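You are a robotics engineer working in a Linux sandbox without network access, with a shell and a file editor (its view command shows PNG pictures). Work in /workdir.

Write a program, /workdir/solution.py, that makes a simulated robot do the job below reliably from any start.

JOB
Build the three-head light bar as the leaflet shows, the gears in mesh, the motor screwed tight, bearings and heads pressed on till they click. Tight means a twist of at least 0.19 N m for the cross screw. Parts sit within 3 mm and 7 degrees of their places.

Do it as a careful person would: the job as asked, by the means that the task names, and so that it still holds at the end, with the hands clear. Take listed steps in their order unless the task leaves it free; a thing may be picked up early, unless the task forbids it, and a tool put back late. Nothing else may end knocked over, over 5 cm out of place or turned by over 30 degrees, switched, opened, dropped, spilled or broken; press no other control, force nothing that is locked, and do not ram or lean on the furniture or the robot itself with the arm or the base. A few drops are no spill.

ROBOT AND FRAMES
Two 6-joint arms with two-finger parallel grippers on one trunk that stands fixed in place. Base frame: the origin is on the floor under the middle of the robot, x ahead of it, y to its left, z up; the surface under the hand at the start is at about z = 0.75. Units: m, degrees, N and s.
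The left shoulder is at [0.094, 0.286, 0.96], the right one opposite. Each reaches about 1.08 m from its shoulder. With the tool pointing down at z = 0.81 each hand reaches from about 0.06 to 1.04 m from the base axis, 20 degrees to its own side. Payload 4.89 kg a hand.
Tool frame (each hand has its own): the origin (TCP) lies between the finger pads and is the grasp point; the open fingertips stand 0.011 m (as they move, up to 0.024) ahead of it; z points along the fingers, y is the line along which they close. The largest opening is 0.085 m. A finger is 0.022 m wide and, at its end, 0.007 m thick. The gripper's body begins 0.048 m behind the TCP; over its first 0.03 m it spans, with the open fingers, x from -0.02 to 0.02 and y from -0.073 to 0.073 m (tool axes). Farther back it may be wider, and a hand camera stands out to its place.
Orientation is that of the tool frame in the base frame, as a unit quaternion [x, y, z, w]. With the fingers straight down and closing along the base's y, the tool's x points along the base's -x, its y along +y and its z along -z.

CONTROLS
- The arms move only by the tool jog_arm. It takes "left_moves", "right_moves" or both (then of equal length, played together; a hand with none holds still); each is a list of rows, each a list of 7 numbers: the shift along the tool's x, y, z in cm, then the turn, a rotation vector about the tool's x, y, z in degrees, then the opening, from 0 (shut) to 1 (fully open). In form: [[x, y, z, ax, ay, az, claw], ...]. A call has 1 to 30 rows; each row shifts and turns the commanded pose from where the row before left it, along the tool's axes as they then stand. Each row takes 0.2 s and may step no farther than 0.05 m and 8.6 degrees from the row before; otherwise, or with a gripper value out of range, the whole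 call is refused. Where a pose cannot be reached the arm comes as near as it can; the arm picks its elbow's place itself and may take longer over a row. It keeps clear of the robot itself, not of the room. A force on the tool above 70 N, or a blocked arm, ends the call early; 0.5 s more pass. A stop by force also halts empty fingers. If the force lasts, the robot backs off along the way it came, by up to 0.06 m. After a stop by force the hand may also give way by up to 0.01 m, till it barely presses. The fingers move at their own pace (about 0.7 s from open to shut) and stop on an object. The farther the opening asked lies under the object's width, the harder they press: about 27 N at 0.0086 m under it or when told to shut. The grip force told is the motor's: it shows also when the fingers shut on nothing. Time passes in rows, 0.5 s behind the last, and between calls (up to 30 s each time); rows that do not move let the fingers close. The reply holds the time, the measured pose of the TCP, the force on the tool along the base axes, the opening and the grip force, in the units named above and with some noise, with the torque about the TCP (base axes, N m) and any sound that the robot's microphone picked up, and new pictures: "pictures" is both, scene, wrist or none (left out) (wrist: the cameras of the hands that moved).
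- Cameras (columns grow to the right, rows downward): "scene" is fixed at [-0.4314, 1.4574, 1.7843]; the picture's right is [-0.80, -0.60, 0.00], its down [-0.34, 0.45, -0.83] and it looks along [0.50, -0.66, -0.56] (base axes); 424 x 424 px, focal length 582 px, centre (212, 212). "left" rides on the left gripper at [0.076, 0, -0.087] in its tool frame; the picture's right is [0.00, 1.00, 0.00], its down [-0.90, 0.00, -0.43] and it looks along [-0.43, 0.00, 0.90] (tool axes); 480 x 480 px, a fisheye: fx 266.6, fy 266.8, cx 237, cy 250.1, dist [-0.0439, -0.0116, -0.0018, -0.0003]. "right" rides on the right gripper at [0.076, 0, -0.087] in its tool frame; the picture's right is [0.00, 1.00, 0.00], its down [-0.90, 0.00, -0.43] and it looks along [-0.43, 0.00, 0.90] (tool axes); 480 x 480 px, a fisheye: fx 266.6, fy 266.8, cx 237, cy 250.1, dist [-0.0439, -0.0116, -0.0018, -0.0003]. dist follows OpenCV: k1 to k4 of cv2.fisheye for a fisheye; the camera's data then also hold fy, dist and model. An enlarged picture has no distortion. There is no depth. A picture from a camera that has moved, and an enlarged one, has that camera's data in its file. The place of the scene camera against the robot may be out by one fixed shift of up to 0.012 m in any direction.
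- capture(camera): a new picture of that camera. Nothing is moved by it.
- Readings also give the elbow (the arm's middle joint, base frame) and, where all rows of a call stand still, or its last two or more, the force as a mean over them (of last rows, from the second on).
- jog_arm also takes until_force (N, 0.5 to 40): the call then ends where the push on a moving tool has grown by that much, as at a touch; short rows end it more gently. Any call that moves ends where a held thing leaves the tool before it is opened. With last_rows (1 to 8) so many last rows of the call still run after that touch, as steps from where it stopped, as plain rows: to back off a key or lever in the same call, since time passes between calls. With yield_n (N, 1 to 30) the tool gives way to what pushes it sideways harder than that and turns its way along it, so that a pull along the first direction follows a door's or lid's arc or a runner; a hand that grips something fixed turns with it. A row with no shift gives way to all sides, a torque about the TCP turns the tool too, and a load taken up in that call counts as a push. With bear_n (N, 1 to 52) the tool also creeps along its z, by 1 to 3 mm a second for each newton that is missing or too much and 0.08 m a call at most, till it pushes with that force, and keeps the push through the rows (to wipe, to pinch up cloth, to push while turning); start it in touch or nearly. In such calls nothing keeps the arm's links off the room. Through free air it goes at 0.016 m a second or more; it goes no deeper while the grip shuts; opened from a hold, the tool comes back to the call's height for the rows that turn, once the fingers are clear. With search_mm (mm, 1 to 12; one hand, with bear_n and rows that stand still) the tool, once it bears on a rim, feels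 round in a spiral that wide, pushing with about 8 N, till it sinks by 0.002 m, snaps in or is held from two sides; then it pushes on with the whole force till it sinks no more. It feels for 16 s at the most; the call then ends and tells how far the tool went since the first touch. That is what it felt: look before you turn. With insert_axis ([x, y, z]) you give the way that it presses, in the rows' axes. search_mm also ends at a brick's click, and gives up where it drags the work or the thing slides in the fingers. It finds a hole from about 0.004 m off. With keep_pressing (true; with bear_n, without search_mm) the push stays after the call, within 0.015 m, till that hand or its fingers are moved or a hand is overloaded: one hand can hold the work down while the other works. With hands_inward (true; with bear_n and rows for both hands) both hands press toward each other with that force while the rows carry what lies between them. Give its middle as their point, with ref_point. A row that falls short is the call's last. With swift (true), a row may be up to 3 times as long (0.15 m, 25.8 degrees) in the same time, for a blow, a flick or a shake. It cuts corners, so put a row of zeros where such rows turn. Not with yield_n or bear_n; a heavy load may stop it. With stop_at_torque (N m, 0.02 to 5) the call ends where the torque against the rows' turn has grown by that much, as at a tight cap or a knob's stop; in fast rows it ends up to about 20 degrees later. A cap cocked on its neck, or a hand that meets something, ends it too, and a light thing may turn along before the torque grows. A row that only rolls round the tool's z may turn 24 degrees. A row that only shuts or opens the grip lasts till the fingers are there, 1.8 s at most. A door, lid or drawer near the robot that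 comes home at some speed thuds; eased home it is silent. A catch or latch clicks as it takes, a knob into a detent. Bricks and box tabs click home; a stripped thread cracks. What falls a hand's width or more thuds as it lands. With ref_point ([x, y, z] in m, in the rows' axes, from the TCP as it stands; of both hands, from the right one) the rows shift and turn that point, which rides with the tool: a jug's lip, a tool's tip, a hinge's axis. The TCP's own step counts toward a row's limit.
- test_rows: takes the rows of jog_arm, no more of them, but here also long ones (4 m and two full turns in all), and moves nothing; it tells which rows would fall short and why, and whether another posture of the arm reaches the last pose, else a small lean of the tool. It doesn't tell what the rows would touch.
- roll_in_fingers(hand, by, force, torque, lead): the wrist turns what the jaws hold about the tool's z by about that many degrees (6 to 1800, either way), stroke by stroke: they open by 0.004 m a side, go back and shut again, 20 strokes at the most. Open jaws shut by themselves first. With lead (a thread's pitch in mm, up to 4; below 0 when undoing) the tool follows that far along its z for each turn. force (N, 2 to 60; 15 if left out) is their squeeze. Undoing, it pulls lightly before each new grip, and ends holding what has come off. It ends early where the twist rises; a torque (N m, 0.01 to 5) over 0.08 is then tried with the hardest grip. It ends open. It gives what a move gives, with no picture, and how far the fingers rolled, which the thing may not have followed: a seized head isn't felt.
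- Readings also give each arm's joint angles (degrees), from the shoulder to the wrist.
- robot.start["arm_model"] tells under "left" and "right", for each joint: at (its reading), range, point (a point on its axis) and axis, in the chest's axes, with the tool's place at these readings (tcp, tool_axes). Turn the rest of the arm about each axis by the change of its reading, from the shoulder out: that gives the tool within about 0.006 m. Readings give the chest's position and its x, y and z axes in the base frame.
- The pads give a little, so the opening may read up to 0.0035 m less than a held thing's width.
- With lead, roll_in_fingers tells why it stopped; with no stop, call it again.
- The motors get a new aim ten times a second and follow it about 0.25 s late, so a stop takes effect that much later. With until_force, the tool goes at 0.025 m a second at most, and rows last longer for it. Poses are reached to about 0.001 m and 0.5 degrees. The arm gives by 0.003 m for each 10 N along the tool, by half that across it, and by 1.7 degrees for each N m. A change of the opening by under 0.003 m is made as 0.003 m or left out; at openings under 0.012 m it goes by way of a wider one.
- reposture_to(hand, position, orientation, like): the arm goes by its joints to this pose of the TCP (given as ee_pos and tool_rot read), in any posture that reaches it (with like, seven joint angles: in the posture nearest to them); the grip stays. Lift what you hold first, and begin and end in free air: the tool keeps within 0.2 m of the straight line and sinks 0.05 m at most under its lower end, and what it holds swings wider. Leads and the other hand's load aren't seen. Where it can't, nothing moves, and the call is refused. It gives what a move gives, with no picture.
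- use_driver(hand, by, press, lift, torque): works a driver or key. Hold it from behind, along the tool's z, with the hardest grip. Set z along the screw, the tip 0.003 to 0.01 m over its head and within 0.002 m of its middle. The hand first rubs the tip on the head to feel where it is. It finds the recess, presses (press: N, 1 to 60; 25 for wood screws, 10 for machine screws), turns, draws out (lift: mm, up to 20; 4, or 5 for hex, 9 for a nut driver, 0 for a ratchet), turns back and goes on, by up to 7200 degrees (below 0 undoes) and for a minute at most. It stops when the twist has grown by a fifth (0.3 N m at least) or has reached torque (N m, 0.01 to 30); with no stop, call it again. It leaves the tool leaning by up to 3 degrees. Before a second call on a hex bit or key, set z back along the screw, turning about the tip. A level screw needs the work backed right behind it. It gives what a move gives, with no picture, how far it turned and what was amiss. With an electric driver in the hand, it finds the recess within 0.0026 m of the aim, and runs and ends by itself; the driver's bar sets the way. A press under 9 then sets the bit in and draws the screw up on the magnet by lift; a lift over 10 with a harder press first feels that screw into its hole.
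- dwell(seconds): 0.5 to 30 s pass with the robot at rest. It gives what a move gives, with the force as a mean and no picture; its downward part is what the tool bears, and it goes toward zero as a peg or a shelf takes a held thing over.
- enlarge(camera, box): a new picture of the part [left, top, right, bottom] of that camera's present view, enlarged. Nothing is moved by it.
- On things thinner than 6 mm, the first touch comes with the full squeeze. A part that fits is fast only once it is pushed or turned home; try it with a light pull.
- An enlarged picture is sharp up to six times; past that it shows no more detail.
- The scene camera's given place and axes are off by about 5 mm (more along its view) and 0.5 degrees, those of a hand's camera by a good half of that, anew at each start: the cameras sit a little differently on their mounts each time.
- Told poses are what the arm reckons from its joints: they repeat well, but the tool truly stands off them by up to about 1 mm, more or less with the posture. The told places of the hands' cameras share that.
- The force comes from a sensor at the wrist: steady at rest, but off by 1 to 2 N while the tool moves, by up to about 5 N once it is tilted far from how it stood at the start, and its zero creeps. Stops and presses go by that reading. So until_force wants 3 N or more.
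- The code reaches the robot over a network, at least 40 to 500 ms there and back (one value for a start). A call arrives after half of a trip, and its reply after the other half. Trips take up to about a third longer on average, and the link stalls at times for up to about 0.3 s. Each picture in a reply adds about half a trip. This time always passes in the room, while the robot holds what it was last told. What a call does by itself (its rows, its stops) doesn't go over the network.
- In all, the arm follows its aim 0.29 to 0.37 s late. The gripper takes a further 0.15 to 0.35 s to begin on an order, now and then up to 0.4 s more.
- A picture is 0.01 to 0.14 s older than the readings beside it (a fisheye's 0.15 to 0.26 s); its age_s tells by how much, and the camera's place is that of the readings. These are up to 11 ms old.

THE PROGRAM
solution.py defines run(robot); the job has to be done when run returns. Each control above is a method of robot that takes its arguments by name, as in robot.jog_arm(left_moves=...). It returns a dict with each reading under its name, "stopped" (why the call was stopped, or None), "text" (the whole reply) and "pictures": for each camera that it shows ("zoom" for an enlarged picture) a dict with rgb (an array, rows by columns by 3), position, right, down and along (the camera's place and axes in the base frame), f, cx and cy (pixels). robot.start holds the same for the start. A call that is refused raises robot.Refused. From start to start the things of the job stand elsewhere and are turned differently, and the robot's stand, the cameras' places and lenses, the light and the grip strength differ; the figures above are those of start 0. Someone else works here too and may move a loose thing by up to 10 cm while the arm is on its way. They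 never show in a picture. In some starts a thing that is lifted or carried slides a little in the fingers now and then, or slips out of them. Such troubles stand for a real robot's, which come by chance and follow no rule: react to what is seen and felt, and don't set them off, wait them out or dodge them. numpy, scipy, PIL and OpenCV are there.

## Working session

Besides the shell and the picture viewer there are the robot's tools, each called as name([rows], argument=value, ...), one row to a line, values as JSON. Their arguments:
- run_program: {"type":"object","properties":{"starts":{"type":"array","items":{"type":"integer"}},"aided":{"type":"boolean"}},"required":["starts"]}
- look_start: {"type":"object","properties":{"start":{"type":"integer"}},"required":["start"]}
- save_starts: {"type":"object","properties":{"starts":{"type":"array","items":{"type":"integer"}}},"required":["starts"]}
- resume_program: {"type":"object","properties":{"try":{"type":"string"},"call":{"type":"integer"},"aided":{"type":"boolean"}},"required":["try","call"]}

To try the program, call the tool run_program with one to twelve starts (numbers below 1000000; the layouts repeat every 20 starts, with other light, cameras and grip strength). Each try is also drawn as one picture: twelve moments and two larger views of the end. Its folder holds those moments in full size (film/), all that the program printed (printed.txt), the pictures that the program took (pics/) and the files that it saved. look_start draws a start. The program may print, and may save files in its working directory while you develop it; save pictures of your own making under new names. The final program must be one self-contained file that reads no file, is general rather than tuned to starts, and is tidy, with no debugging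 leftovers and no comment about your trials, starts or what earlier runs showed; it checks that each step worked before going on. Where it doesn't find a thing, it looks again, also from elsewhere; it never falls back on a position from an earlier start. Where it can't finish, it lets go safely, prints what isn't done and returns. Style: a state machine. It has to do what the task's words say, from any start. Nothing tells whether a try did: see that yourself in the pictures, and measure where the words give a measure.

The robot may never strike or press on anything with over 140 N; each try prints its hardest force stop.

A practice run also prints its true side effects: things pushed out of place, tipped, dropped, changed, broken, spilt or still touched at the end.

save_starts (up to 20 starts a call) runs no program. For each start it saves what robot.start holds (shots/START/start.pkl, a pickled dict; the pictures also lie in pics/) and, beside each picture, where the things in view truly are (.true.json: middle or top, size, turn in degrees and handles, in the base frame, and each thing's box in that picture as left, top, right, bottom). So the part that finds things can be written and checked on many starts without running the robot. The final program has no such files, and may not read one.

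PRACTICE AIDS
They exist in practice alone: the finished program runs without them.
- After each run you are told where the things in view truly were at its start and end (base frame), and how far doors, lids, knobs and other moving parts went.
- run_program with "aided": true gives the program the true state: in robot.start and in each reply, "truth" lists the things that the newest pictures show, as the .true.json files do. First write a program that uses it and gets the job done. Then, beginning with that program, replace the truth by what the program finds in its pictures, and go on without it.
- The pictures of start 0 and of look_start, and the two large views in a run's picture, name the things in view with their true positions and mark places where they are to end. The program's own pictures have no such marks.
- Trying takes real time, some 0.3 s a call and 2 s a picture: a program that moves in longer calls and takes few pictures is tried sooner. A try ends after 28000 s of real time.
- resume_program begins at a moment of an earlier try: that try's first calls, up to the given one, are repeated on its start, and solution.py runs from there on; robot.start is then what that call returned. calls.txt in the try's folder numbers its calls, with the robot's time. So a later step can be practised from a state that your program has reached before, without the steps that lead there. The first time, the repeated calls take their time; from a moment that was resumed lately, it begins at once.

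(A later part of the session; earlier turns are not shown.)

```bash
cd /workdir && cat src/50_arm.py
```

```text
# ---------------------------------------------------------------------------------------------
# One arm with its gripper and camera
# ---------------------------------------------------------------------------------------------

FLIP = np.diag([-1.0, 1.0, -1.0])       # between the tool's axes and the hand frame's
CAMERA_AT = np.array([-0.0764, 0.0, 0.087])
WIDEST = 0.085
CALL_ROWS = 30
LINK_RADIUS = 0.055


@lru_cache(maxsize=None)
def hand_hull(opening_mm):
    """The corners of the hand and the planes round each of its pieces, left open toward the wrist
    so that they also hold the way by which the hand comes."""
    shape = hand_shape(opening_mm * MM)
    pieces = [np.unique(ConvexHull(solid).equations.round(6), axis=0) for solid in shape.solids]
    return shape.corners, [planes[planes[:, 2] < 0.9] for planes in pieces]


class Arm:
    def __init__(self, robot, side):
        self.robot, self.side = robot, side
        self.clicks = 0
        self.read(robot.start)
        self.aim = self.frame.copy()
        self.opening = min(self.width, WIDEST)
        self.load = None                    # the thing in the fingers
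        self.held = np.eye(4)               # its frame in the hand frame
        self.lens = robot.start["pictures"][side]
        self.mount = inverse(self.frame) @ View.told_frame(self.lens)
        self.mount_error = np.eye(4)
        model = robot.start["arm_model"][side]
        points, across = np.array(model["point"]), np.array(model["axis"][1])
        links = np.diff(points[[1, 3, 4]], axis=0)
        self.base = robot.start["chest position"] + points[0]
        self.span = np.linalg.norm(links - np.outer(links @ across, across), axis=1).sum()
        self.side_offset = (points[6] - points[0]) @ across
        self.wrist_link = abs((points[6] - points[5]) @ model["axis"][5])
        self.hand_length = abs((points[5] - model["tcp"]) @ model["axis"][6])

    def read(self, reply):
        self.frame = pose(reply[self.side + "_ee_pos"])
        self.frame[:3, :3] = Rotation.from_quat(reply[self.side + "_tool_rot"]).as_matrix() @ FLIP
        self.force = np.array(reply.get(self.side + "_mean force", reply[self.side + "_wrist_force"]))
        self.torque = np.array(reply[self.side + "_ft_torque"])
        self.width = reply[self.side + "_grip_width"]
        self.clicks += "snap" in str(reply.get("heard"))
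        return reply

    # -- reach and room

    def range_to(self, frame):
        return length(frame[:2, 3] - self.base[:2])

    def bearing_to(self, frame):
        return float(np.degrees(np.arctan2(*(frame[:3, 3] - self.base)[1::-1])))

    def heading_to(self, frame):
        """The turn of the arm's first joint that puts the hand at a frame."""
        wrist = frame @ pose(self.hand_length * UP)
        return self.bearing_to(wrist) - np.degrees(np.arcsin(self.side_offset / max(self.range_to(wrist), 0.2)))

    def posture(self, frame, most_roll=165):
        """The hand's yaw as the joints count it and the line from elbow to wrist; None if out of reach."""
        wrist = carry(frame, self.hand_length * UP) - self.base
        other_base = length(frame[:2, 3] - self.base[:2] * (1, -1))
        if min(self.range_to(frame), length(wrist[:2])) < 0.21 or other_base < 0.33:
            return None
        heading = self.heading_to(frame)
        across = pose(yaw=heading)[:3, 1]
        outward = unit(np.cross(across, frame[:3, 2]))
        corner = wrist - self.wrist_link * outward
        forearm = corner - self.side_offset * across
        roll = np.degrees(np.arctan2(-outward @ frame[:3, 1], outward @ frame[:3, 0]))
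        if not 0.165 < length(forearm) < self.span - 0.006 or abs(roll) > most_roll:
            return None
        rise = np.sqrt(self.span ** 2 - length(forearm) ** 2) / 2
        elbow = forearm / 2 + rise * unit(np.cross(forearm, across))
        yaw = heading + roll + wrap(yaw_of(frame) - heading - roll)
        return yaw, self.base + np.array([elbow, forearm, corner, wrist])

    def turn_to(self, frame):
        """How far the hand has to turn on its way to a frame within reach."""
        here, heading = self.posture(self.aim, 180), self.heading_to(self.aim)
        return self.posture(frame, 180)[0] - (here[0] if here else heading + wrap(yaw_of(self.aim) - heading))

    def clearance(self, frame, opening, obstacles):
        """The least distance of hand and forearm from the obstacles and the bench; -1 if out of reach."""
        posture = self.posture(frame, 180)
        if posture is None:
            return -1.0
        corners, pieces = hand_hull(round(opening / MM))
        local = carry(inverse(frame), obstacles)
        local = local[(np.abs(local[:, :2]).max(1) < 0.13) & (local[:, 2] > -0.06)]
        gaps = [(local @ planes[:, :3].T + planes[:, 3]).max(1) for planes in pieces]
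        tall = obstacles[obstacles[:, 2] > posture[1][:, 2].min() - 2 * LINK_RADIUS]
        for start, end in zip(posture[1], posture[1][1:]):
            along = np.clip((tall - start) @ (end - start) / length(end - start) ** 2, 0, 1)
            gaps.append(np.linalg.norm(tall - start - np.outer(along, end - start), axis=1) - LINK_RADIUS)
        gaps += [3 * (carry(frame, corners)[:, 2] - BENCH_Z), posture[1][:, 2] - LINK_RADIUS - BENCH_Z]
        return float(np.concatenate(gaps).min())

    # -- moving

    def marks(self, frames, stride):
        """Poses that lead from the present aim through the frames, no farther apart than the stride."""
        marks = [self.aim]
        for end in frames:
            start = marks[-1]
            move = np.r_[end[:3, 3] - start[:3, 3], Rotation.from_matrix(end[:3, :3] @ start[:3, :3].T).as_rotvec()]
            count = int(np.ceil(max(length(move[:3]) / stride, np.degrees(length(move[3:])) / 8.4, 1)))
            marks += [nudged(start, move * k / count) for k in range(1, count + 1)]
        return marks[1:]

    def jog(self, marks, pivot=(0, 0, 0), **options):
        """One call that goes through the marks. Returns why it was stopped, if it was."""
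        rows = []
        for start, end in zip([self.aim, *marks], marks):
            step = inverse(start @ pose(pivot)) @ end @ pose(pivot)
            turn = Rotation.from_matrix(step[:3, :3]).as_rotvec(degrees=True)
            rows.append(np.r_[100 * FLIP @ step[:3, 3], FLIP @ turn, self.opening / WIDEST].round(6).tolist())
        call = {self.side + "_moves": rows, **({"ref_point": (FLIP @ pivot).tolist()} if any(pivot) else {})}
        stopped = self.read(self.robot.jog_arm(**call, **options))["stopped"]
        self.aim = marks[-1]
        if not stopped and not options and differ(self.frame, self.aim) > 0.025:
            stopped = "it fell short"
        if stopped or options:
            self.anchor()
        return stopped

    def anchor(self):
        """Takes the aim from the readings, allowing for how far the arm gives under its load."""
        self.aim = shifted(self.frame, -self.force * (0.15, 0.15, 0.3) * MM * (length(self.force) > 3))

    def follow(self, frames, stride=0.045, rest=0):
        """Moves through the frames in free air, and stays for some rows at the last."""
        marks = self.marks([*frames, *[frames[-1]] * rest], stride)
        while marks:
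            stopped = self.jog(marks[:CALL_ROWS])
            if not stopped:
                marks = marks[CALL_ROWS:]
            elif self.load is None and "held thing" in stopped:      # a part that the fingertips pressed
                marks = self.marks(marks[np.argmin([differ(mark, self.frame) for mark in marks]):], stride)
            else:
                raise Trouble(f"the {self.side} arm stopped: {stopped}")
        if rest:
            self.aim = self.frame.copy()

    def settle(self, frame):
        """Goes to a frame nearby and corrects what the readings say is missing."""
        for _ in range(3):
            self.follow([frame], stride=0.02, rest=3)
            if apart(self.frame, frame) < 0.35 * MM:
                break

    def feel(self, frame, force):
        """Goes slowly toward a frame. Tells whether a touch ended the move."""
        stopped = self.jog(self.marks([frame], max(2 * MM, length(frame[:3, 3] - self.aim[:3, 3]) / 25)),
                           until_force=force)
        if stopped and "as much as was asked" not in stopped:
            raise Trouble(f"the {self.side} arm stopped: {stopped}")
        return bool(stopped)

    def bear(self, force, **options):
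        self.jog([self.aim] * 4, bear_n=force, **options)

    def roll(self, start, angles, pivot, **options):
        """Turns from a frame about a line along the fingers, one row for each angle."""
        return self.jog([start @ pose(pivot, angle) @ pose(-pivot) for angle in angles], pivot, **options)

    def twist(self, degrees, pivot, force):
        """Turns a little while pushing, and reads the torque at rest."""
        self.roll(self.aim, [degrees] * 3, pivot, bear_n=force)
        return self.torque[2]

    def set_opening(self, opening):
        self.opening = float(min(opening, WIDEST))
        self.follow([self.aim] * 3)
        self.anchor()

    # -- looking

    def _view(self, picture):
        camera = View.told_frame(picture)
        camera[:3, 3] = carry(self.frame, CAMERA_AT)
        return View(picture, camera @ self.mount_error).without(hand_shape(self.width).at(self.frame)[:-2])

    def wide_view(self):
        view = self._view(self.robot.capture(camera=self.side)["pictures"][self.side])
        return view.without(self.load.shape.at(self.frame @ self.held)) if self.load else view

    def close_view(self, points, margin):
        """An enlarged picture that shows the points with a margin round them."""
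        camera = View(self.lens, self.frame @ self.mount @ self.mount_error)
        points = np.atleast_2d(points)
        pixels = camera.project(points)
        extra = margin * camera.pixels_per_metre(points.mean(0))
        low = np.clip(pixels.min(0) - extra, (95, 45), (355, 400))
        high = np.clip(pixels.max(0) + extra, low + 30, (385, 430))
        reply = self.robot.enlarge(camera=self.side, box=[int(round(v)) for v in (*low, *high)])
        return self._view(reply["pictures"]["zoom"])
```

```bash
cd /workdir && cat src/60_plan.py
```

```text
# ---------------------------------------------------------------------------------------------
# The leaflet's steps, and how each thing is handled (sizes in mm)
# ---------------------------------------------------------------------------------------------

@dataclass
class Handling:
    width: float            # where it is gripped, across its y axis
    tip_z: float            # of the fingertips over its foot
    waist: float            # height of the middle of what is gripped
    hover: tuple            # where it waits, from its place, while both are looked at
    entry: float            # how far over its place it meets what takes it
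    proud: float = 0        # how far over its place it is let go
    press: float = 0        # the opening with which the fingertips press it home, if they do
    offset: float = 0       # of the grip along its x axis
    pitch: float = 0        # of the hand, degrees

    def grip(self):
        """The hand's frame in the thing's frame."""
        frame = pose((self.offset * MM, 0, 0), pitch=self.pitch)
        return shifted(frame, (self.tip_z * MM - carry(frame, hand_hull(self.width)[0])[:, 2].min()) * UP)


HANDLING = {
    bearing: Handling(26, 4.5, 6, (0, 0, 20), 4, proud=1.5, press=13),
    spindle: Handling(21, 30, 42, (0, 0, 28), 10),
    idler: Handling(21, 9.5, 14, (0, 0, 64), 22),
    sleeve: Handling(16, 8, 16, (0, 0, 48), 31),
    motor: Handling(42, 23, 33, (0, 0, 30), 9),
    screw: Handling(11, 9.5, 15.5, (0, 0, 38), 13.5, proud=6.5),
    head: Handling(46, 19, 26, (0, 0, 36), 10, proud=4.5, press=36),
    block: Handling(20, 19, 18.5, (0, 24, 42), 27, proud=7, press=12, offset=38, pitch=15),
    driver: Handling(27, 145, 162, (0, 0, 43), 66),
}
SCREW_RUN = 1700        # degrees that a screw turns at the least before its head comes down
STROKE = 270            # degrees, a whole number of the cross's quarter turns
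TIGHT = 0.27            # N m, with a margin over the 0.19 that is asked
DRIVER_TIP = 5 * MM * UP


class State(Enum):
    SURVEY = auto()
    CALIBRATE = auto()
    SEARCH = auto()
    INSPECT = auto()
    CHOOSE = auto()
    FETCH = auto()
    SET_DOWN = auto()
    ALIGN = auto()
    SEAT = auto()
    PRESS = auto()
    CHECK = auto()
    DRIVE = auto()
    TIGHTEN = auto()
    STOW = auto()
    RECOVER = auto()
    FINISH = auto()


@dataclass(eq=False)
class Step:
    text: str
    kind: Kind
    state: State            # what follows once the thing is in the hand
    place: np.ndarray       # of the thing, in the chassis' frame
    yaws: tuple             # of the hand in the chassis' frame that leave room and a good view


def leaflet_steps():
    """The gears' yaws put a tooth against a gap all along the train."""
    def parts(kind, places, yaws=(90, -90)):
        return [Step(f"{kind.name} {number}", kind, State.ALIGN, pose(np.multiply(place[:3], MM), place[3]), yaws)
                for number, place in enumerate(places, 1)]

    screws = parts(screw, [(x, y, 49.9, 0) for x, y in POSTS])
    drives = [Step(f"{step.text} tight", driver, State.DRIVE, step.place, (0,)) for step in screws]
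    return [*parts(bearing, [(x, 0, 33, 0) for x in SEATS_X]),
            *parts(spindle, [(x, 0, 35, 0) for x in SEATS_X]),
            *parts(idler, [(x, 0, 45, 10) for x in IDLERS_X], (0, 180)),
            *parts(sleeve, [(x, y, 33, 0) for x, y in POSTS]),
            *parts(motor, [(MOTOR_X, 0, 45, 0)], (0,)),
            *screws, *drives, Step("driver back in its stand", driver, State.STOW, pose(), ()),
            *parts(head, [(x, 0, 95, 0) for x in SEATS_X]),
            *parts(block, [(x, 0, 7, -90 * np.sign(x)) for x in ENDS_X])]


# ---------------------------------------------------------------------------------------------
# Choosing grips, places and ways
# ---------------------------------------------------------------------------------------------

@dataclass
class Grasp:
    arm: Arm
    thing: Thing
    frame: np.ndarray       # of the hand
    width: float
    rest: np.ndarray        # how the thing is to be put down on the bench; None if it is to be built in
    slack: float = 0        # between each open finger and the thing
    merit: float = 0


def turns(kind, gripped=False):
    """The turns of a thing that make no difference to its place, or to a grip on it."""
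    period = kind.period if kind.period >= 60 or (kind.period and not gripped) else 10
    return [pose(yaw=yaw) for yaw in np.arange(0, 359, period)]


def lying(shape, spot, rest):
    """The frame of a shape that lies on the bench with its middle over a spot, turned like the rest."""
    frame = shifted(rest, spot - carry(rest, shape.middle))
    return shifted(frame, (BENCH_Z - carry(frame, shape.corners)[:, 2].min()) * UP)


def look_pose(frame, thing):
    """The hand drawn back from a grip far enough to see the thing."""
    rise = max(thing.top + 0.055, BENCH_Z + 0.115) - frame[2, 3]
    return frame @ pose(rise * UP)


def best_grasp(bench, arm, thing, grasps):
    """The one with most room for the open hand; among equals the one least turned and tilted."""
    obstacles = bench.obstacles(but=thing)
    obstacles = obstacles[(np.abs(obstacles - thing.middle).max(1) < 0.2) | (obstacles[:, 2] > BENCH_Z + 0.05)]
    possible = []
    for grasp in grasps:
        frame = grasp.frame
        if arm.posture(frame) and arm.posture(look_pose(frame, thing)) and arm.posture(shifted(frame, 0.1 * UP)):
            merit = grasp.merit - abs(arm.turn_to(frame)) / 150 - tilt_of(frame) / 20
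            for slack in (6 * MM, 4.5 * MM, 3 * MM):
                room = min(slack, arm.clearance(frame, grasp.width + 2 * slack, obstacles))
                if room > 1 * MM:
                    possible.append(replace(grasp, slack=slack, merit=merit + room / MM))
                if room == slack or room < -3 * MM:
                    break
    return max(possible, key=lambda grasp: grasp.merit, default=None)


def final_grasp(bench, arm, thing):
    """A grip from which the thing can be built in."""
    handling = HANDLING[thing.kind]
    return best_grasp(bench, arm, thing, [Grasp(arm, thing, thing.frame @ turn @ handling.grip(), handling.width * MM, None)
                                          for turn in turns(thing.kind, True) if tilt_of(thing.frame) < 35])


def passing_grasp(bench, arm, thing):
    """A grip, leaning if need be, that serves to put a standing thing where it is easier to take."""
    handling = HANDLING[thing.kind]
    grips = [(replace(handling, tip_z=tip_z, offset=0, pitch=pitch).grip(), merit) for pitch in (0, -15, 15, -25, 25)
             for tip_z, merit in ((handling.tip_z, 0), (thing.shape.height / MM - 8, -4))]
    return best_grasp(bench, arm, thing, [
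        Grasp(arm, thing, thing.frame @ turn @ grip, handling.width * MM, np.eye(4), merit=merit)
        for turn in turns(thing.kind, True) for grip, merit in grips if tilt_of(thing.frame) < 35])


def tippings(thing):
    """The ways to tip a fallen thing into a handier rest, about an axis along which the fingers can close.
    Each is (yaw of the hand, width, rest, rank of that rest)."""
    rests = [[pose(pitch=pitch, roll=roll) @ turn for turn in turns(thing.kind, True)]
             for pitch, roll in ((0, 0), *thing.kind.rests)]
    now = np.argmax([max(rest[2, :3] @ thing.frame[2, :3] for rest in alike) for alike in rests])
    for rank, alike in enumerate(rests[:now]):
        for rest in alike if rank else alike[:1]:
            rising = thing.frame[:3, :3] @ rest[2, :3]
            axis = np.abs(unit(np.cross(UP, rising)) @ thing.frame[:3, :3])
            across = axis[1] > 0.98 if thing.kind.period == 180 else axis[2] < 0.08
            if rising[2] > -0.5 and (across or (thing.kind is block and axis[2] > 0.98)):
                width = HANDLING[thing.kind].width * MM if across else thing.shape.height
                yield np.degrees(np.arctan2(rising[1], rising[0])), width, rest, rank


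def tipping_grasp(bench, arm, thing, leans=range(30, 66, 5)):
    """A leaning grip on a fallen thing, from which the hand tips it up by leaning the other way.
    With no lean it only serves to lay the thing elsewhere."""
    waist, grasps = carry(thing.frame, HANDLING[thing.kind].waist * MM * UP), []
    for (yaw, width, rest, rank), lean, facing in itertools.product(tippings(thing), leans, (0, 180)):
        rest = rest if lean else thing.frame
        body = hand_hull(round(width / MM))[0]
        for depth, aside in ((12, 0), (9, 2), (6.5, 4.5), (4.5, 6.5), (3, 8)):
            frame = pose(waist, yaw, lean) @ pose((-aside * MM * bool(lean), 0, finger_reach(width) - depth * MM), facing)
            put = lying(thing.shape, waist, rest) @ inverse(thing.frame) @ frame
            if carry(frame, body)[:, 2].min() > BENCH_Z + 0.8 * MM:
                gap = carry(put, body)[:, 2].min() - BENCH_Z
                if gap > 4 * MM:
                    grasps.append(Grasp(arm, thing, frame, width, rest, merit=min(gap / MM, 15) / 5 - tilt_of(put) / 20 - 5 * rank))
                break
    return best_grasp(bench, arm, thing, grasps)


def shifting_grasp(bench, arm, thing):
    return tipping_grasp(bench, arm, thing, leans=(0,))


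def can_build(bench, arm, step):
    """Whether the arm reaches a step's place and some way over it."""
    site = bench.work.frame @ step.place
    over = site[:3, 3] + (HANDLING[step.kind].grip()[2, 3] + 0.075) * UP
    return arm.posture(pose(over, arm.bearing_to(site))) is not None


def placing_turn(bench, arm, step):
    """Of the turns that make no difference to the held thing at its place, the one that suits the hand."""
    obstacles, choices = bench.obstacles(), []
    for turn in turns(step.kind):
        on_work = step.place @ turn @ inverse(arm.held)
        askew = min(abs(wrap(yaw_of(on_work) - yaw)) for yaw in step.yaws)
        frame = bench.work.frame @ on_work
        if arm.posture(frame) and arm.posture(shifted(frame, 0.06 * UP)):
            room = arm.clearance(shifted(frame, 0.012 * UP), arm.width + 0.01, obstacles) if askew < 30 else 0
            choices.append((min(room / MM, 4) - askew / 8 - abs(arm.turn_to(frame)) / 150, turn))
    if not choices:
        raise Trouble("its place is out of reach")
    return max(choices, key=lambda choice: choice[0])[1]


def resting_pose(bench, arm, builder, rest):
    """The hand's frame that puts the held thing in that rest on a free spot, where the builder can take it."""
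    obstacles, thing = bench.obstacles(), arm.load
    spots = level_grid(bench.low + 0.07, bench.high - 0.07, 0.025).reshape(-1, 3)
    free = cKDTree(obstacles[:, :2]).query(spots[:, :2])[0] - thing.shape.reach
    off_range = np.abs(np.linalg.norm((spots - builder.base)[:, :2], axis=1) - 0.55) - 0.22
    costs = np.linalg.norm(spots - arm.frame[:3, 3], axis=1) + 10 * np.maximum(0.05 - free, 0) + 10 * np.maximum(off_range, 0)
    take = final_grasp if tilt_of(rest) < 35 else tipping_grasp
    for spot in spots[np.argsort(costs)][free[np.argsort(costs)] > 0.015][:200]:
        frames = [lying(thing.shape, spot, pose(yaw=yaw) @ rest) @ inverse(arm.held) for yaw in range(0, 360, 30)]
        frames = [frame for frame in frames if arm.posture(frame) and arm.posture(shifted(frame, 0.1 * UP))
                  and arm.posture(frame @ pose(0.07 * UP))]
        for frame in sorted(frames, key=lambda frame: abs(arm.turn_to(frame))):
            if (arm.clearance(frame, arm.width + 0.012, obstacles) > 6 * MM
                    and take(bench, builder, Thing(thing.kind, frame @ arm.held))):
                return frame
    raise Trouble("there is no free spot on the bench")


def route(bench, arm, goal):
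    """Frames that lead straight up, across over all that stands on the bench, and straight down."""
    if arm.posture(goal, 174) is None:
        raise Trouble(f"the {arm.side} arm does not reach")
    start, turn = arm.aim, arm.turn_to(goal)
    obstacles = bench.obstacles()
    obstacles = obstacles[obstacles[:, 2] > BENCH_Z + 0.06]
    floor = BENCH_Z + (0.09 if bench.all(stand) else 0.23)
    leans = [Rotation.from_matrix((pose(yaw=-yaw_of(end)) @ end)[:3, :3]).as_rotvec() for end in (start, goal)]
    innermost = min(0.34, arm.range_to(start), arm.range_to(goal))
    body = hand_hull(round(arm.width / MM))[0]
    if arm.load:
        body = np.vstack([body, carry(arm.held, [(0, 0, 0), *arm.load.shape.corners])])

    def lifted(frame, at_end):
        """The frame raised till it is clear, or None."""
        lowest = carry(frame, body)[:, 2].min()
        needed = floor
        if arm.load and not at_end:
            below = np.linalg.norm((obstacles - (frame @ arm.held)[:3, 3])[:, :2], axis=1) < arm.load.shape.radius + 0.03
            needed = obstacles[below, 2].max(initial=floor - 0.02) + 0.02
        frame = shifted(frame, max(needed - lowest, 0) * UP)
        while arm.posture(frame, 180):
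            if at_end or arm.clearance(frame, max(arm.width, arm.opening), obstacles) > 0.025:
                return frame
            frame = shifted(frame, 0.01 * UP)
        return None

    frames = []
    for share in np.linspace(0, 1, 2 + int(max(apart(start, goal) / 0.04, abs(turn) / 8, 7 * length(leans[1] - leans[0])))):
        spot = start[:3, 3] + share * (goal - start)[:3, 3]
        frame = pose(spot, yaw_of(start) + share * turn) @ nudged(np.eye(4), np.r_[0, 0, 0, leans[0] + share * (leans[1] - leans[0])])
        outward = unit((spot - arm.base) * (1, 1, 0))
        frame = shifted(frame, max(innermost - arm.range_to(frame), 0) * outward)
        tries = (lifted(shifted(frame, aside * outward), share in (0, 1)) for aside in (0, 0.03, -0.03, 0.07, -0.07, -0.12, -0.2))
        frames.append(next((frame for frame in tries if frame is not None), None))
    if any(frame is None for frame in frames):
        raise Trouble(f"the {arm.side} arm finds no way")
    heights = ndimage.maximum_filter1d([frame[2, 3] for frame in frames], 3)
    heights = np.minimum(np.maximum.accumulate(heights), np.maximum.accumulate(heights[::-1])[::-1])
    for frame, height in zip(frames, heights):
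        frame[2, 3] = height
    return [frames[0], *frames, frames[-1], goal]
```

```bash
cd /workdir && sed -n 1,300p src/70_job.py
```

```text
# ---------------------------------------------------------------------------------------------
# Close looks
# ---------------------------------------------------------------------------------------------

GOOD_MATCH = 0.45


def best_fit(fits):
    return max(fits, key=lambda fit: fit.match)


def spin_range(kind):
    return 4 if kind.period else 0.01


def slide_and_spin(views, kind, frame, ranges):
    """Finds a thing roughly near a frame; a gear's teeth may stand anyhow."""
    spins = np.linspace(-0.5, 0.5, 8, endpoint=False) * min(kind.period, 20) if kind.period else [0]
    return max((slide(views, kind.shape, frame @ pose(yaw=spin), ranges) for spin in spins), key=lambda found: found[0])[1]


def locate(view, kind, frame):
    """Fits a thing that stands or lies at about that frame."""
    if kind is driver and tilt_of(frame) < 35:
        lean = (slide([view], DRIVER, frame, 8 * MM * LEVEL)[1] - frame)[:3, 3] / 0.11
        frame = nudged(frame, np.r_[0, 0, 0, np.cross(UP, lean)], 0.04 * UP)
        return fit_driver(view, frame, (1, 1, 0.5), (2, 2), 0.04 * UP)
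    if tilt_of(frame) < 5:
        frame = slide_and_spin([view], kind, frame, 8 * MM * LEVEL)
        return fit_pose([view], kind.shape, frame, (3, 3, 0.3), (0.01, 0.01, spin_range(kind)))
    return fit_pose([view], kind.shape, slide([view], kind.shape, frame, 6 * MM * LEVEL)[1], (2, 2, 0.3), (1, 1, 4))


def find_fallen(views, kind, suspect):
    """Tries a kind in each of its rests near a spot: first against what is not green, then by its edges."""
    corners = kind.shape.corners[ConvexHull(kind.shape.corners).vertices]
    points = np.vstack([corners[::1 + len(corners) // 60], kind.shape.points[::1 + len(kind.shape.points) // 60]])
    span = 0.4 * suspect.shape.radius + 3 * MM
    moves = np.stack(np.meshgrid(*[np.linspace(-span, span, 15)] * 2), -1).reshape(-1, 2) @ LEVEL
    covered = [ramp(colours(view)[..., 1], 0.04, 0.16) * (1 - 0.4 * view.hidden) for view in views]
    fits = []
    for pitch, roll in ((0, 0), *kind.rests):
        guesses = []
        for yaw in range(0, 360, 10):
            frame = lying(kind.shape, suspect.middle, pose(yaw=yaw, pitch=pitch, roll=roll))
            scores = sum(sample(np.float32(cover), view.project(carry(frame, points)[:, None] + moves)).mean(0)
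                         for view, cover in zip(views, covered))
            guesses.append((scores.max(), shifted(frame, moves[scores.argmax()])))
        for _, frame in sorted(guesses, key=lambda guess: -guess[0])[:4]:
            frame = slide_and_spin(views, kind, frame, 3 * MM * LEVEL) if 0 < kind.period < 60 else frame
            fits.append(fit_pose(views, kind.shape, frame, (2, 2, 1), (3, 3, 8), reach=3 * MM))
    return best_fit(fits)


def find_near_place(views, kind, site):
    """Fits a part that has come to stand on the chassis at or over its place."""
    frame = slide_and_spin(views, kind, shifted(site, 0.01 * UP), np.diag([9, 9, 13]) * MM)
    return fit_pose(views, kind.shape, frame, (2, 2, 2), (6, 6, spin_range(kind)), reach=4 * MM)


def fit_driver(view, frame, shift_mm, turn_deg, pivot):
    """Fits the driver's handle, whose flats may face any way."""
    return best_fit(fit_pose([view], DRIVER, frame @ pose(yaw=spin), shift_mm, (*turn_deg, 8), reach=6 * MM, pivot=pivot)
                    for spin in (0, -20, 20))


def look_at_load(arm):
    """Measures how the thing sits in the fingers: as it was taken, or slid and swung between them."""
    kind, held = arm.load.kind, arm.held
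    view = arm.close_view(carry(arm.frame @ held, kind.shape.corners), 0.012)
    view.frame = inverse(arm.frame) @ view.frame
    up = arm.frame[2, :3]
    slid = slide([view], kind.shape, shifted(held, -3 * MM * up), [12 * MM * up, (0.5 * MM, 0, 0)])[1]
    if kind is driver:
        fit, loose = (fit_driver(view, frame, (1, 0.7, 2), (1, 3), inverse(held)[:3, 3]) for frame in (held, slid))
    else:
        fit = fit_pose([view], kind.shape, held, (1, 1, 0.3), (0.3, 0.3, spin_range(kind)))
        loose = fit_pose([view], kind.shape, slid, (0.7, 0.7, 2), (1, 2, spin_range(kind)))
    if loose.match > fit.match + 0.12:
        fit = loose
    if fit.match < 0.3:
        raise Trouble(f"the {kind.name} does not sit in the fingers as it should")
    arm.held = fit.frame


def look_at_support(arm, thing, point, margin):
    """Measures anew where the chassis or the stand is, most exactly at a point of it."""
    view = arm.close_view(carry(thing.frame, point), margin)
    if arm.load:
        view = view.without(arm.load.shape.at(arm.frame @ arm.held))
    fit = fit_pose([view], thing.shape, thing.frame, (1.5, 1.5, 0.7), (0.01, 0.01, 0.3), pivot=point)
    if fit.match < 0.65:
        frame = slide([view], thing.shape, thing.frame, 0.012 * LEVEL)[1]
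        moved = fit_pose([view], thing.shape, frame, (3, 3, 0.5), (0.01, 0.01, 2), reach=4 * MM, pivot=point)
        fit = moved if moved.match > fit.match + 0.1 else fit
    if fit.match < GOOD_MATCH:
        raise Trouble(f"the {thing.kind.name} is not where it was")
    thing.frame = fit.frame


# ---------------------------------------------------------------------------------------------
# The job, as a state machine: each method does one state's work and returns the next state
# ---------------------------------------------------------------------------------------------

SETBACKS_PER_STEP = 12


class Job:
    def __init__(self, robot):
        self.robot = robot
        self.arms = [Arm(robot, side) for side in ("left", "right")]
        self.arm = self.arms[0]                     # the one now at work
        self.bench = Bench([View(arm.lens) for arm in self.arms])
        self.steps = leaflet_steps()                # those still to do
        self.views = {}                             # of the last survey, by arm
        self.calibrated = False
        self.grasp = self.find_grasp = None         # the grip in use, and the function that chose it
        self.setbacks = 0                           # in this step
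        self.retries = 0                            # with the thing now held
        self.near_place = False                     # whether a part may have been left at this step's place
        self.turned = 0                             # degrees, at this step's screw

    @property
    def step(self):
        return self.steps[0]

    @property
    def handling(self):
        return HANDLING[self.step.kind]

    @property
    def site(self):
        return self.bench.work.frame @ self.step.place

    def arms_near(self, frame):
        return sorted(self.arms, key=lambda arm: arm.range_to(frame))

    def run(self):
        state = State.SURVEY
        while state is not None:
            if self.setbacks > SETBACKS_PER_STEP and state is not State.RECOVER:
                state = State.FINISH
            try:
                state = getattr(self, state.name.lower())()
            except (Trouble, self.robot.Refused) as trouble:
                print(f"{state.name.lower()}: {trouble}")
                self.setbacks += 1
                state = State.RECOVER if self.setbacks < SETBACKS_PER_STEP + 4 else None
        print("Not done: " + ", ".join(step.text for step in self.steps) if self.steps else "The light bar is built.")

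    def step_done(self):
        print("done:", self.steps.pop(0).text)
        self.setbacks = self.retries = self.turned = 0
        self.near_place = False
        return State.CHOOSE if self.steps else State.FINISH

    # -- moving about

    def travel(self, goal):
        self.arm.follow(route(self.bench, self.arm, goal), rest=3)

    def use(self, arm):
        """Takes an arm into use; the other is turned away to its own side."""
        for other in self.arms:
            outward = pose(yaw=55 * np.sign(other.base[1]))
            parked = shifted(outward, other.base + carry(outward, (0.4, 0, 0.1)))
            if other is not arm and apart(other.frame, parked) > 0.03:
                self.arm = other
                self.travel(parked)
        self.arm = arm or self.arm

    def let_go(self, rise):
        arm = self.arm
        arm.load = None
        arm.set_opening(self.grasp.width + 0.01)
        arm.follow([arm.aim @ pose(rise * UP)], stride=0.02, rest=3)

    # -- getting to know the bench

    def survey(self):
        """Looks down on the bench from a grid of places, which moves with each setback."""
        bench, shift = self.bench, 0.025 * ((self.setbacks + 1) % 3 - 1)
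        middle = (bench.low[1] + bench.high[1]) / 2
        for arm in sorted(self.arms, key=lambda arm: (bool(arm.load), arm is not self.arm)):
            self.use(arm)
            arm.opening, height = (0, 0.41) if arm.load else (WIDEST, 0.255)
            self.views[arm] = []
            for row, out in enumerate((0.1, 0.3, 0.5)):
                for ahead in (0.06, 0.24, 0.42)[::(-1) ** row]:
                    spot = np.array([bench.low[0] + ahead - abs(shift), middle + out * np.sign(arm.base[1]) + shift])
                    spot = spot - CAMERA_AT[:2] - arm.base[:2]
                    frame = pose((*arm.base[:2] + unit(spot) * np.clip(length(spot), 0.3, 0.83), BENCH_Z + height))
                    if arm.posture(frame):
                        self.travel(frame)
                        self.views[arm].append(arm.wide_view())
        bench.recognise(sum(self.views.values(), []))
        return State.CHOOSE if self.calibrated else State.CALIBRATE

    def calibrate(self):
        """Finds how each camera sits on its hand, by looking at the chassis with the hand turned three ways."""
        work = self.bench.work
        nearer, farther = self.arms_near(work.frame)
        for arm in (farther, nearer):
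            self.use(arm)
            end = min((work.frame @ pose((x, 0, 0)) for x in (-0.125, 0.125)), key=arm.range_to)
            views = []
            for spot, turn in ((end, -105), (end, 0), (end, 105), (work.frame, 50)):
                frame = pose((*spot[:2, 3], work.top + 0.06), arm.bearing_to(spot) + turn)
                if arm.clearance(frame, WIDEST, self.bench.obstacles()) > 0.015:
                    self.travel(frame)
                    views.append(arm.close_view(spot[:3, 3] + 0.035 * UP - 0.02 * frame[:3, 0], 0.08))
            cameras = [view.frame for view in views]
            fit = fit_edges(views, work.shape,
                            lambda step: (nudged(work.frame, step[:6]), [camera @ nudged(np.eye(4), step[6:]) for camera in cameras]),
                            np.array([8, 8, 0.4, 0.2, 0.2, 20, 3, 3, 3, 8, 8, 8]) * MM, np.geomspace(9 * MM, 0.4 * MM, 8))
            if len(views) >= 3 and fit.match > 0.55:
                correction = nudged(np.eye(4), fit.step[6:])
                arm.mount_error, work.frame = arm.mount_error @ correction, fit.frame
                for view in self.views[arm]:
                    view.frame = view.frame @ correction
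            elif arm is nearer:
                raise Trouble("the chassis does not look as it should")
        self.calibrated = True
        self.bench.recognise(sum(self.views.values(), []))
        return State.CHOOSE

    def look_round(self, thing):
        """Close views of a thing from three sides, with the other known things left out."""
        obstacles, choices = self.bench.obstacles(), []
        for arm, height in itertools.product(self.arms_near(thing.frame), (0.1, 0.14, 0.21)):
            spot = pose((*thing.middle[:2], max(BENCH_Z + height, thing.top + 0.06)))
            frames = [spot @ pose(yaw=arm.heading_to(spot) + turn) @ pose((-0.02, 0, 0)) for turn in (-120, 0, 120)]
            choices.append((arm, [frame for frame in frames if arm.clearance(frame, WIDEST, obstacles) > 0.015]))
        arm, frames = max(choices, key=lambda choice: len(choice[1]))
        self.use(arm)
        arm.opening, views = WIDEST, []
        for frame in frames:
            self.travel(frame)
            view = arm.close_view(thing.middle, max(thing.shape.reach, self.step.kind.shape.reach) + 0.018)
            views.append(view.without([solid for other in self.bench.loose if other.kind is not unknown for solid in other.solids]))
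        return views

    def search(self):
        """Looks at each unknown thing, till one is found to be of the wanted kind, however it lies."""
        bench, kind = self.bench, self.step.kind
        for suspect in sorted(bench.all(unknown), key=lambda thing: abs(np.log(thing.shape.reach / kind.shape.reach)))[:4]:
            views = [view.without(bench.work.solids) for view in self.look_round(suspect)]
            if views and (fit := find_fallen(views, kind, suspect)).match > GOOD_MATCH:
                found = Thing(kind, fit.frame)
                bench.loose = [found] + [thing for thing in bench.loose if thing is not suspect and (
                    thing.kind is not unknown or length(thing.middle - found.middle) > kind.shape.reach)]
                return State.CHOOSE
        raise Trouble(f"no {kind.name} is in sight")

    def inspect(self):
        """Sees whether a part that was lost at its place is there: built in, or to be taken up again."""
        kind, proud = self.step.kind, self.handling.proud * MM
        self.near_place = False
        views = self.look_round(Thing(kind, shifted(self.site, 0.01 * UP)))
        if not views or (fit := find_near_place(views, kind, self.site)).match < GOOD_MATCH:
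            return State.CHOOSE
        if differ(fit.frame, shifted(self.site, proud * UP), 0) < 2 * MM and not self.handling.press:
            self.bench.build_in(kind, self.step.place)
            return self.step_done()
        self.bench.loose.append(Thing(kind, fit.frame))
        return self.choose(self.bench.loose[-1:])

    # -- taking a thing

    def choose(self, things=None):
        """Picks the thing for the next step and a grip: one to build with, else one to move or right it with."""
        bench = self.bench
        if self.arm.load:
            return self.step.state if self.grasp.rest is None else State.STOW
        if self.near_place:
            return State.INSPECT
        things = things or sorted(bench.all(self.step.kind), key=lambda thing: apart(thing.frame, self.site))
        if not things:
            return State.SEARCH
        for self.find_grasp in (final_grasp, passing_grasp, tipping_grasp, shifting_grasp):
            arms = [arm for arm in self.arms if self.find_grasp is not final_grasp or can_build(bench, arm, self.step)]
            grasps = [grasp for arm in arms for thing in things if (grasp := self.find_grasp(bench, arm, thing))]
            if grasps:
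                self.grasp = max(grasps, key=lambda grasp: grasp.merit - 4 * grasp.arm.range_to(
                    self.site if grasp.rest is None else grasp.frame))
                return State.FETCH
        raise Trouble(f"the hands cannot get at a {self.step.kind.name}")

    def fetch(self):
        bench, arm, thing = self.bench, self.grasp.arm, self.grasp.thing
        self.use(arm)
        arm.opening = min(self.grasp.width + 0.03, WIDEST)
        self.travel(look_pose(self.grasp.frame, thing))
        if self.setbacks == 0 and bench.strays(arm.wide_view(), thing.frame):
            raise Trouble(f"something has been moved near the {thing.kind.name}")
        view = arm.close_view(carry(thing.frame, thing.shape.corners), 0.014)
        fit = locate(view.without([solid for other in (bench.work, *bench.loose) for solid in other.solids
                                   if other is not thing and solid[:, 2].max() > thing.top]), thing.kind, thing.frame)
```

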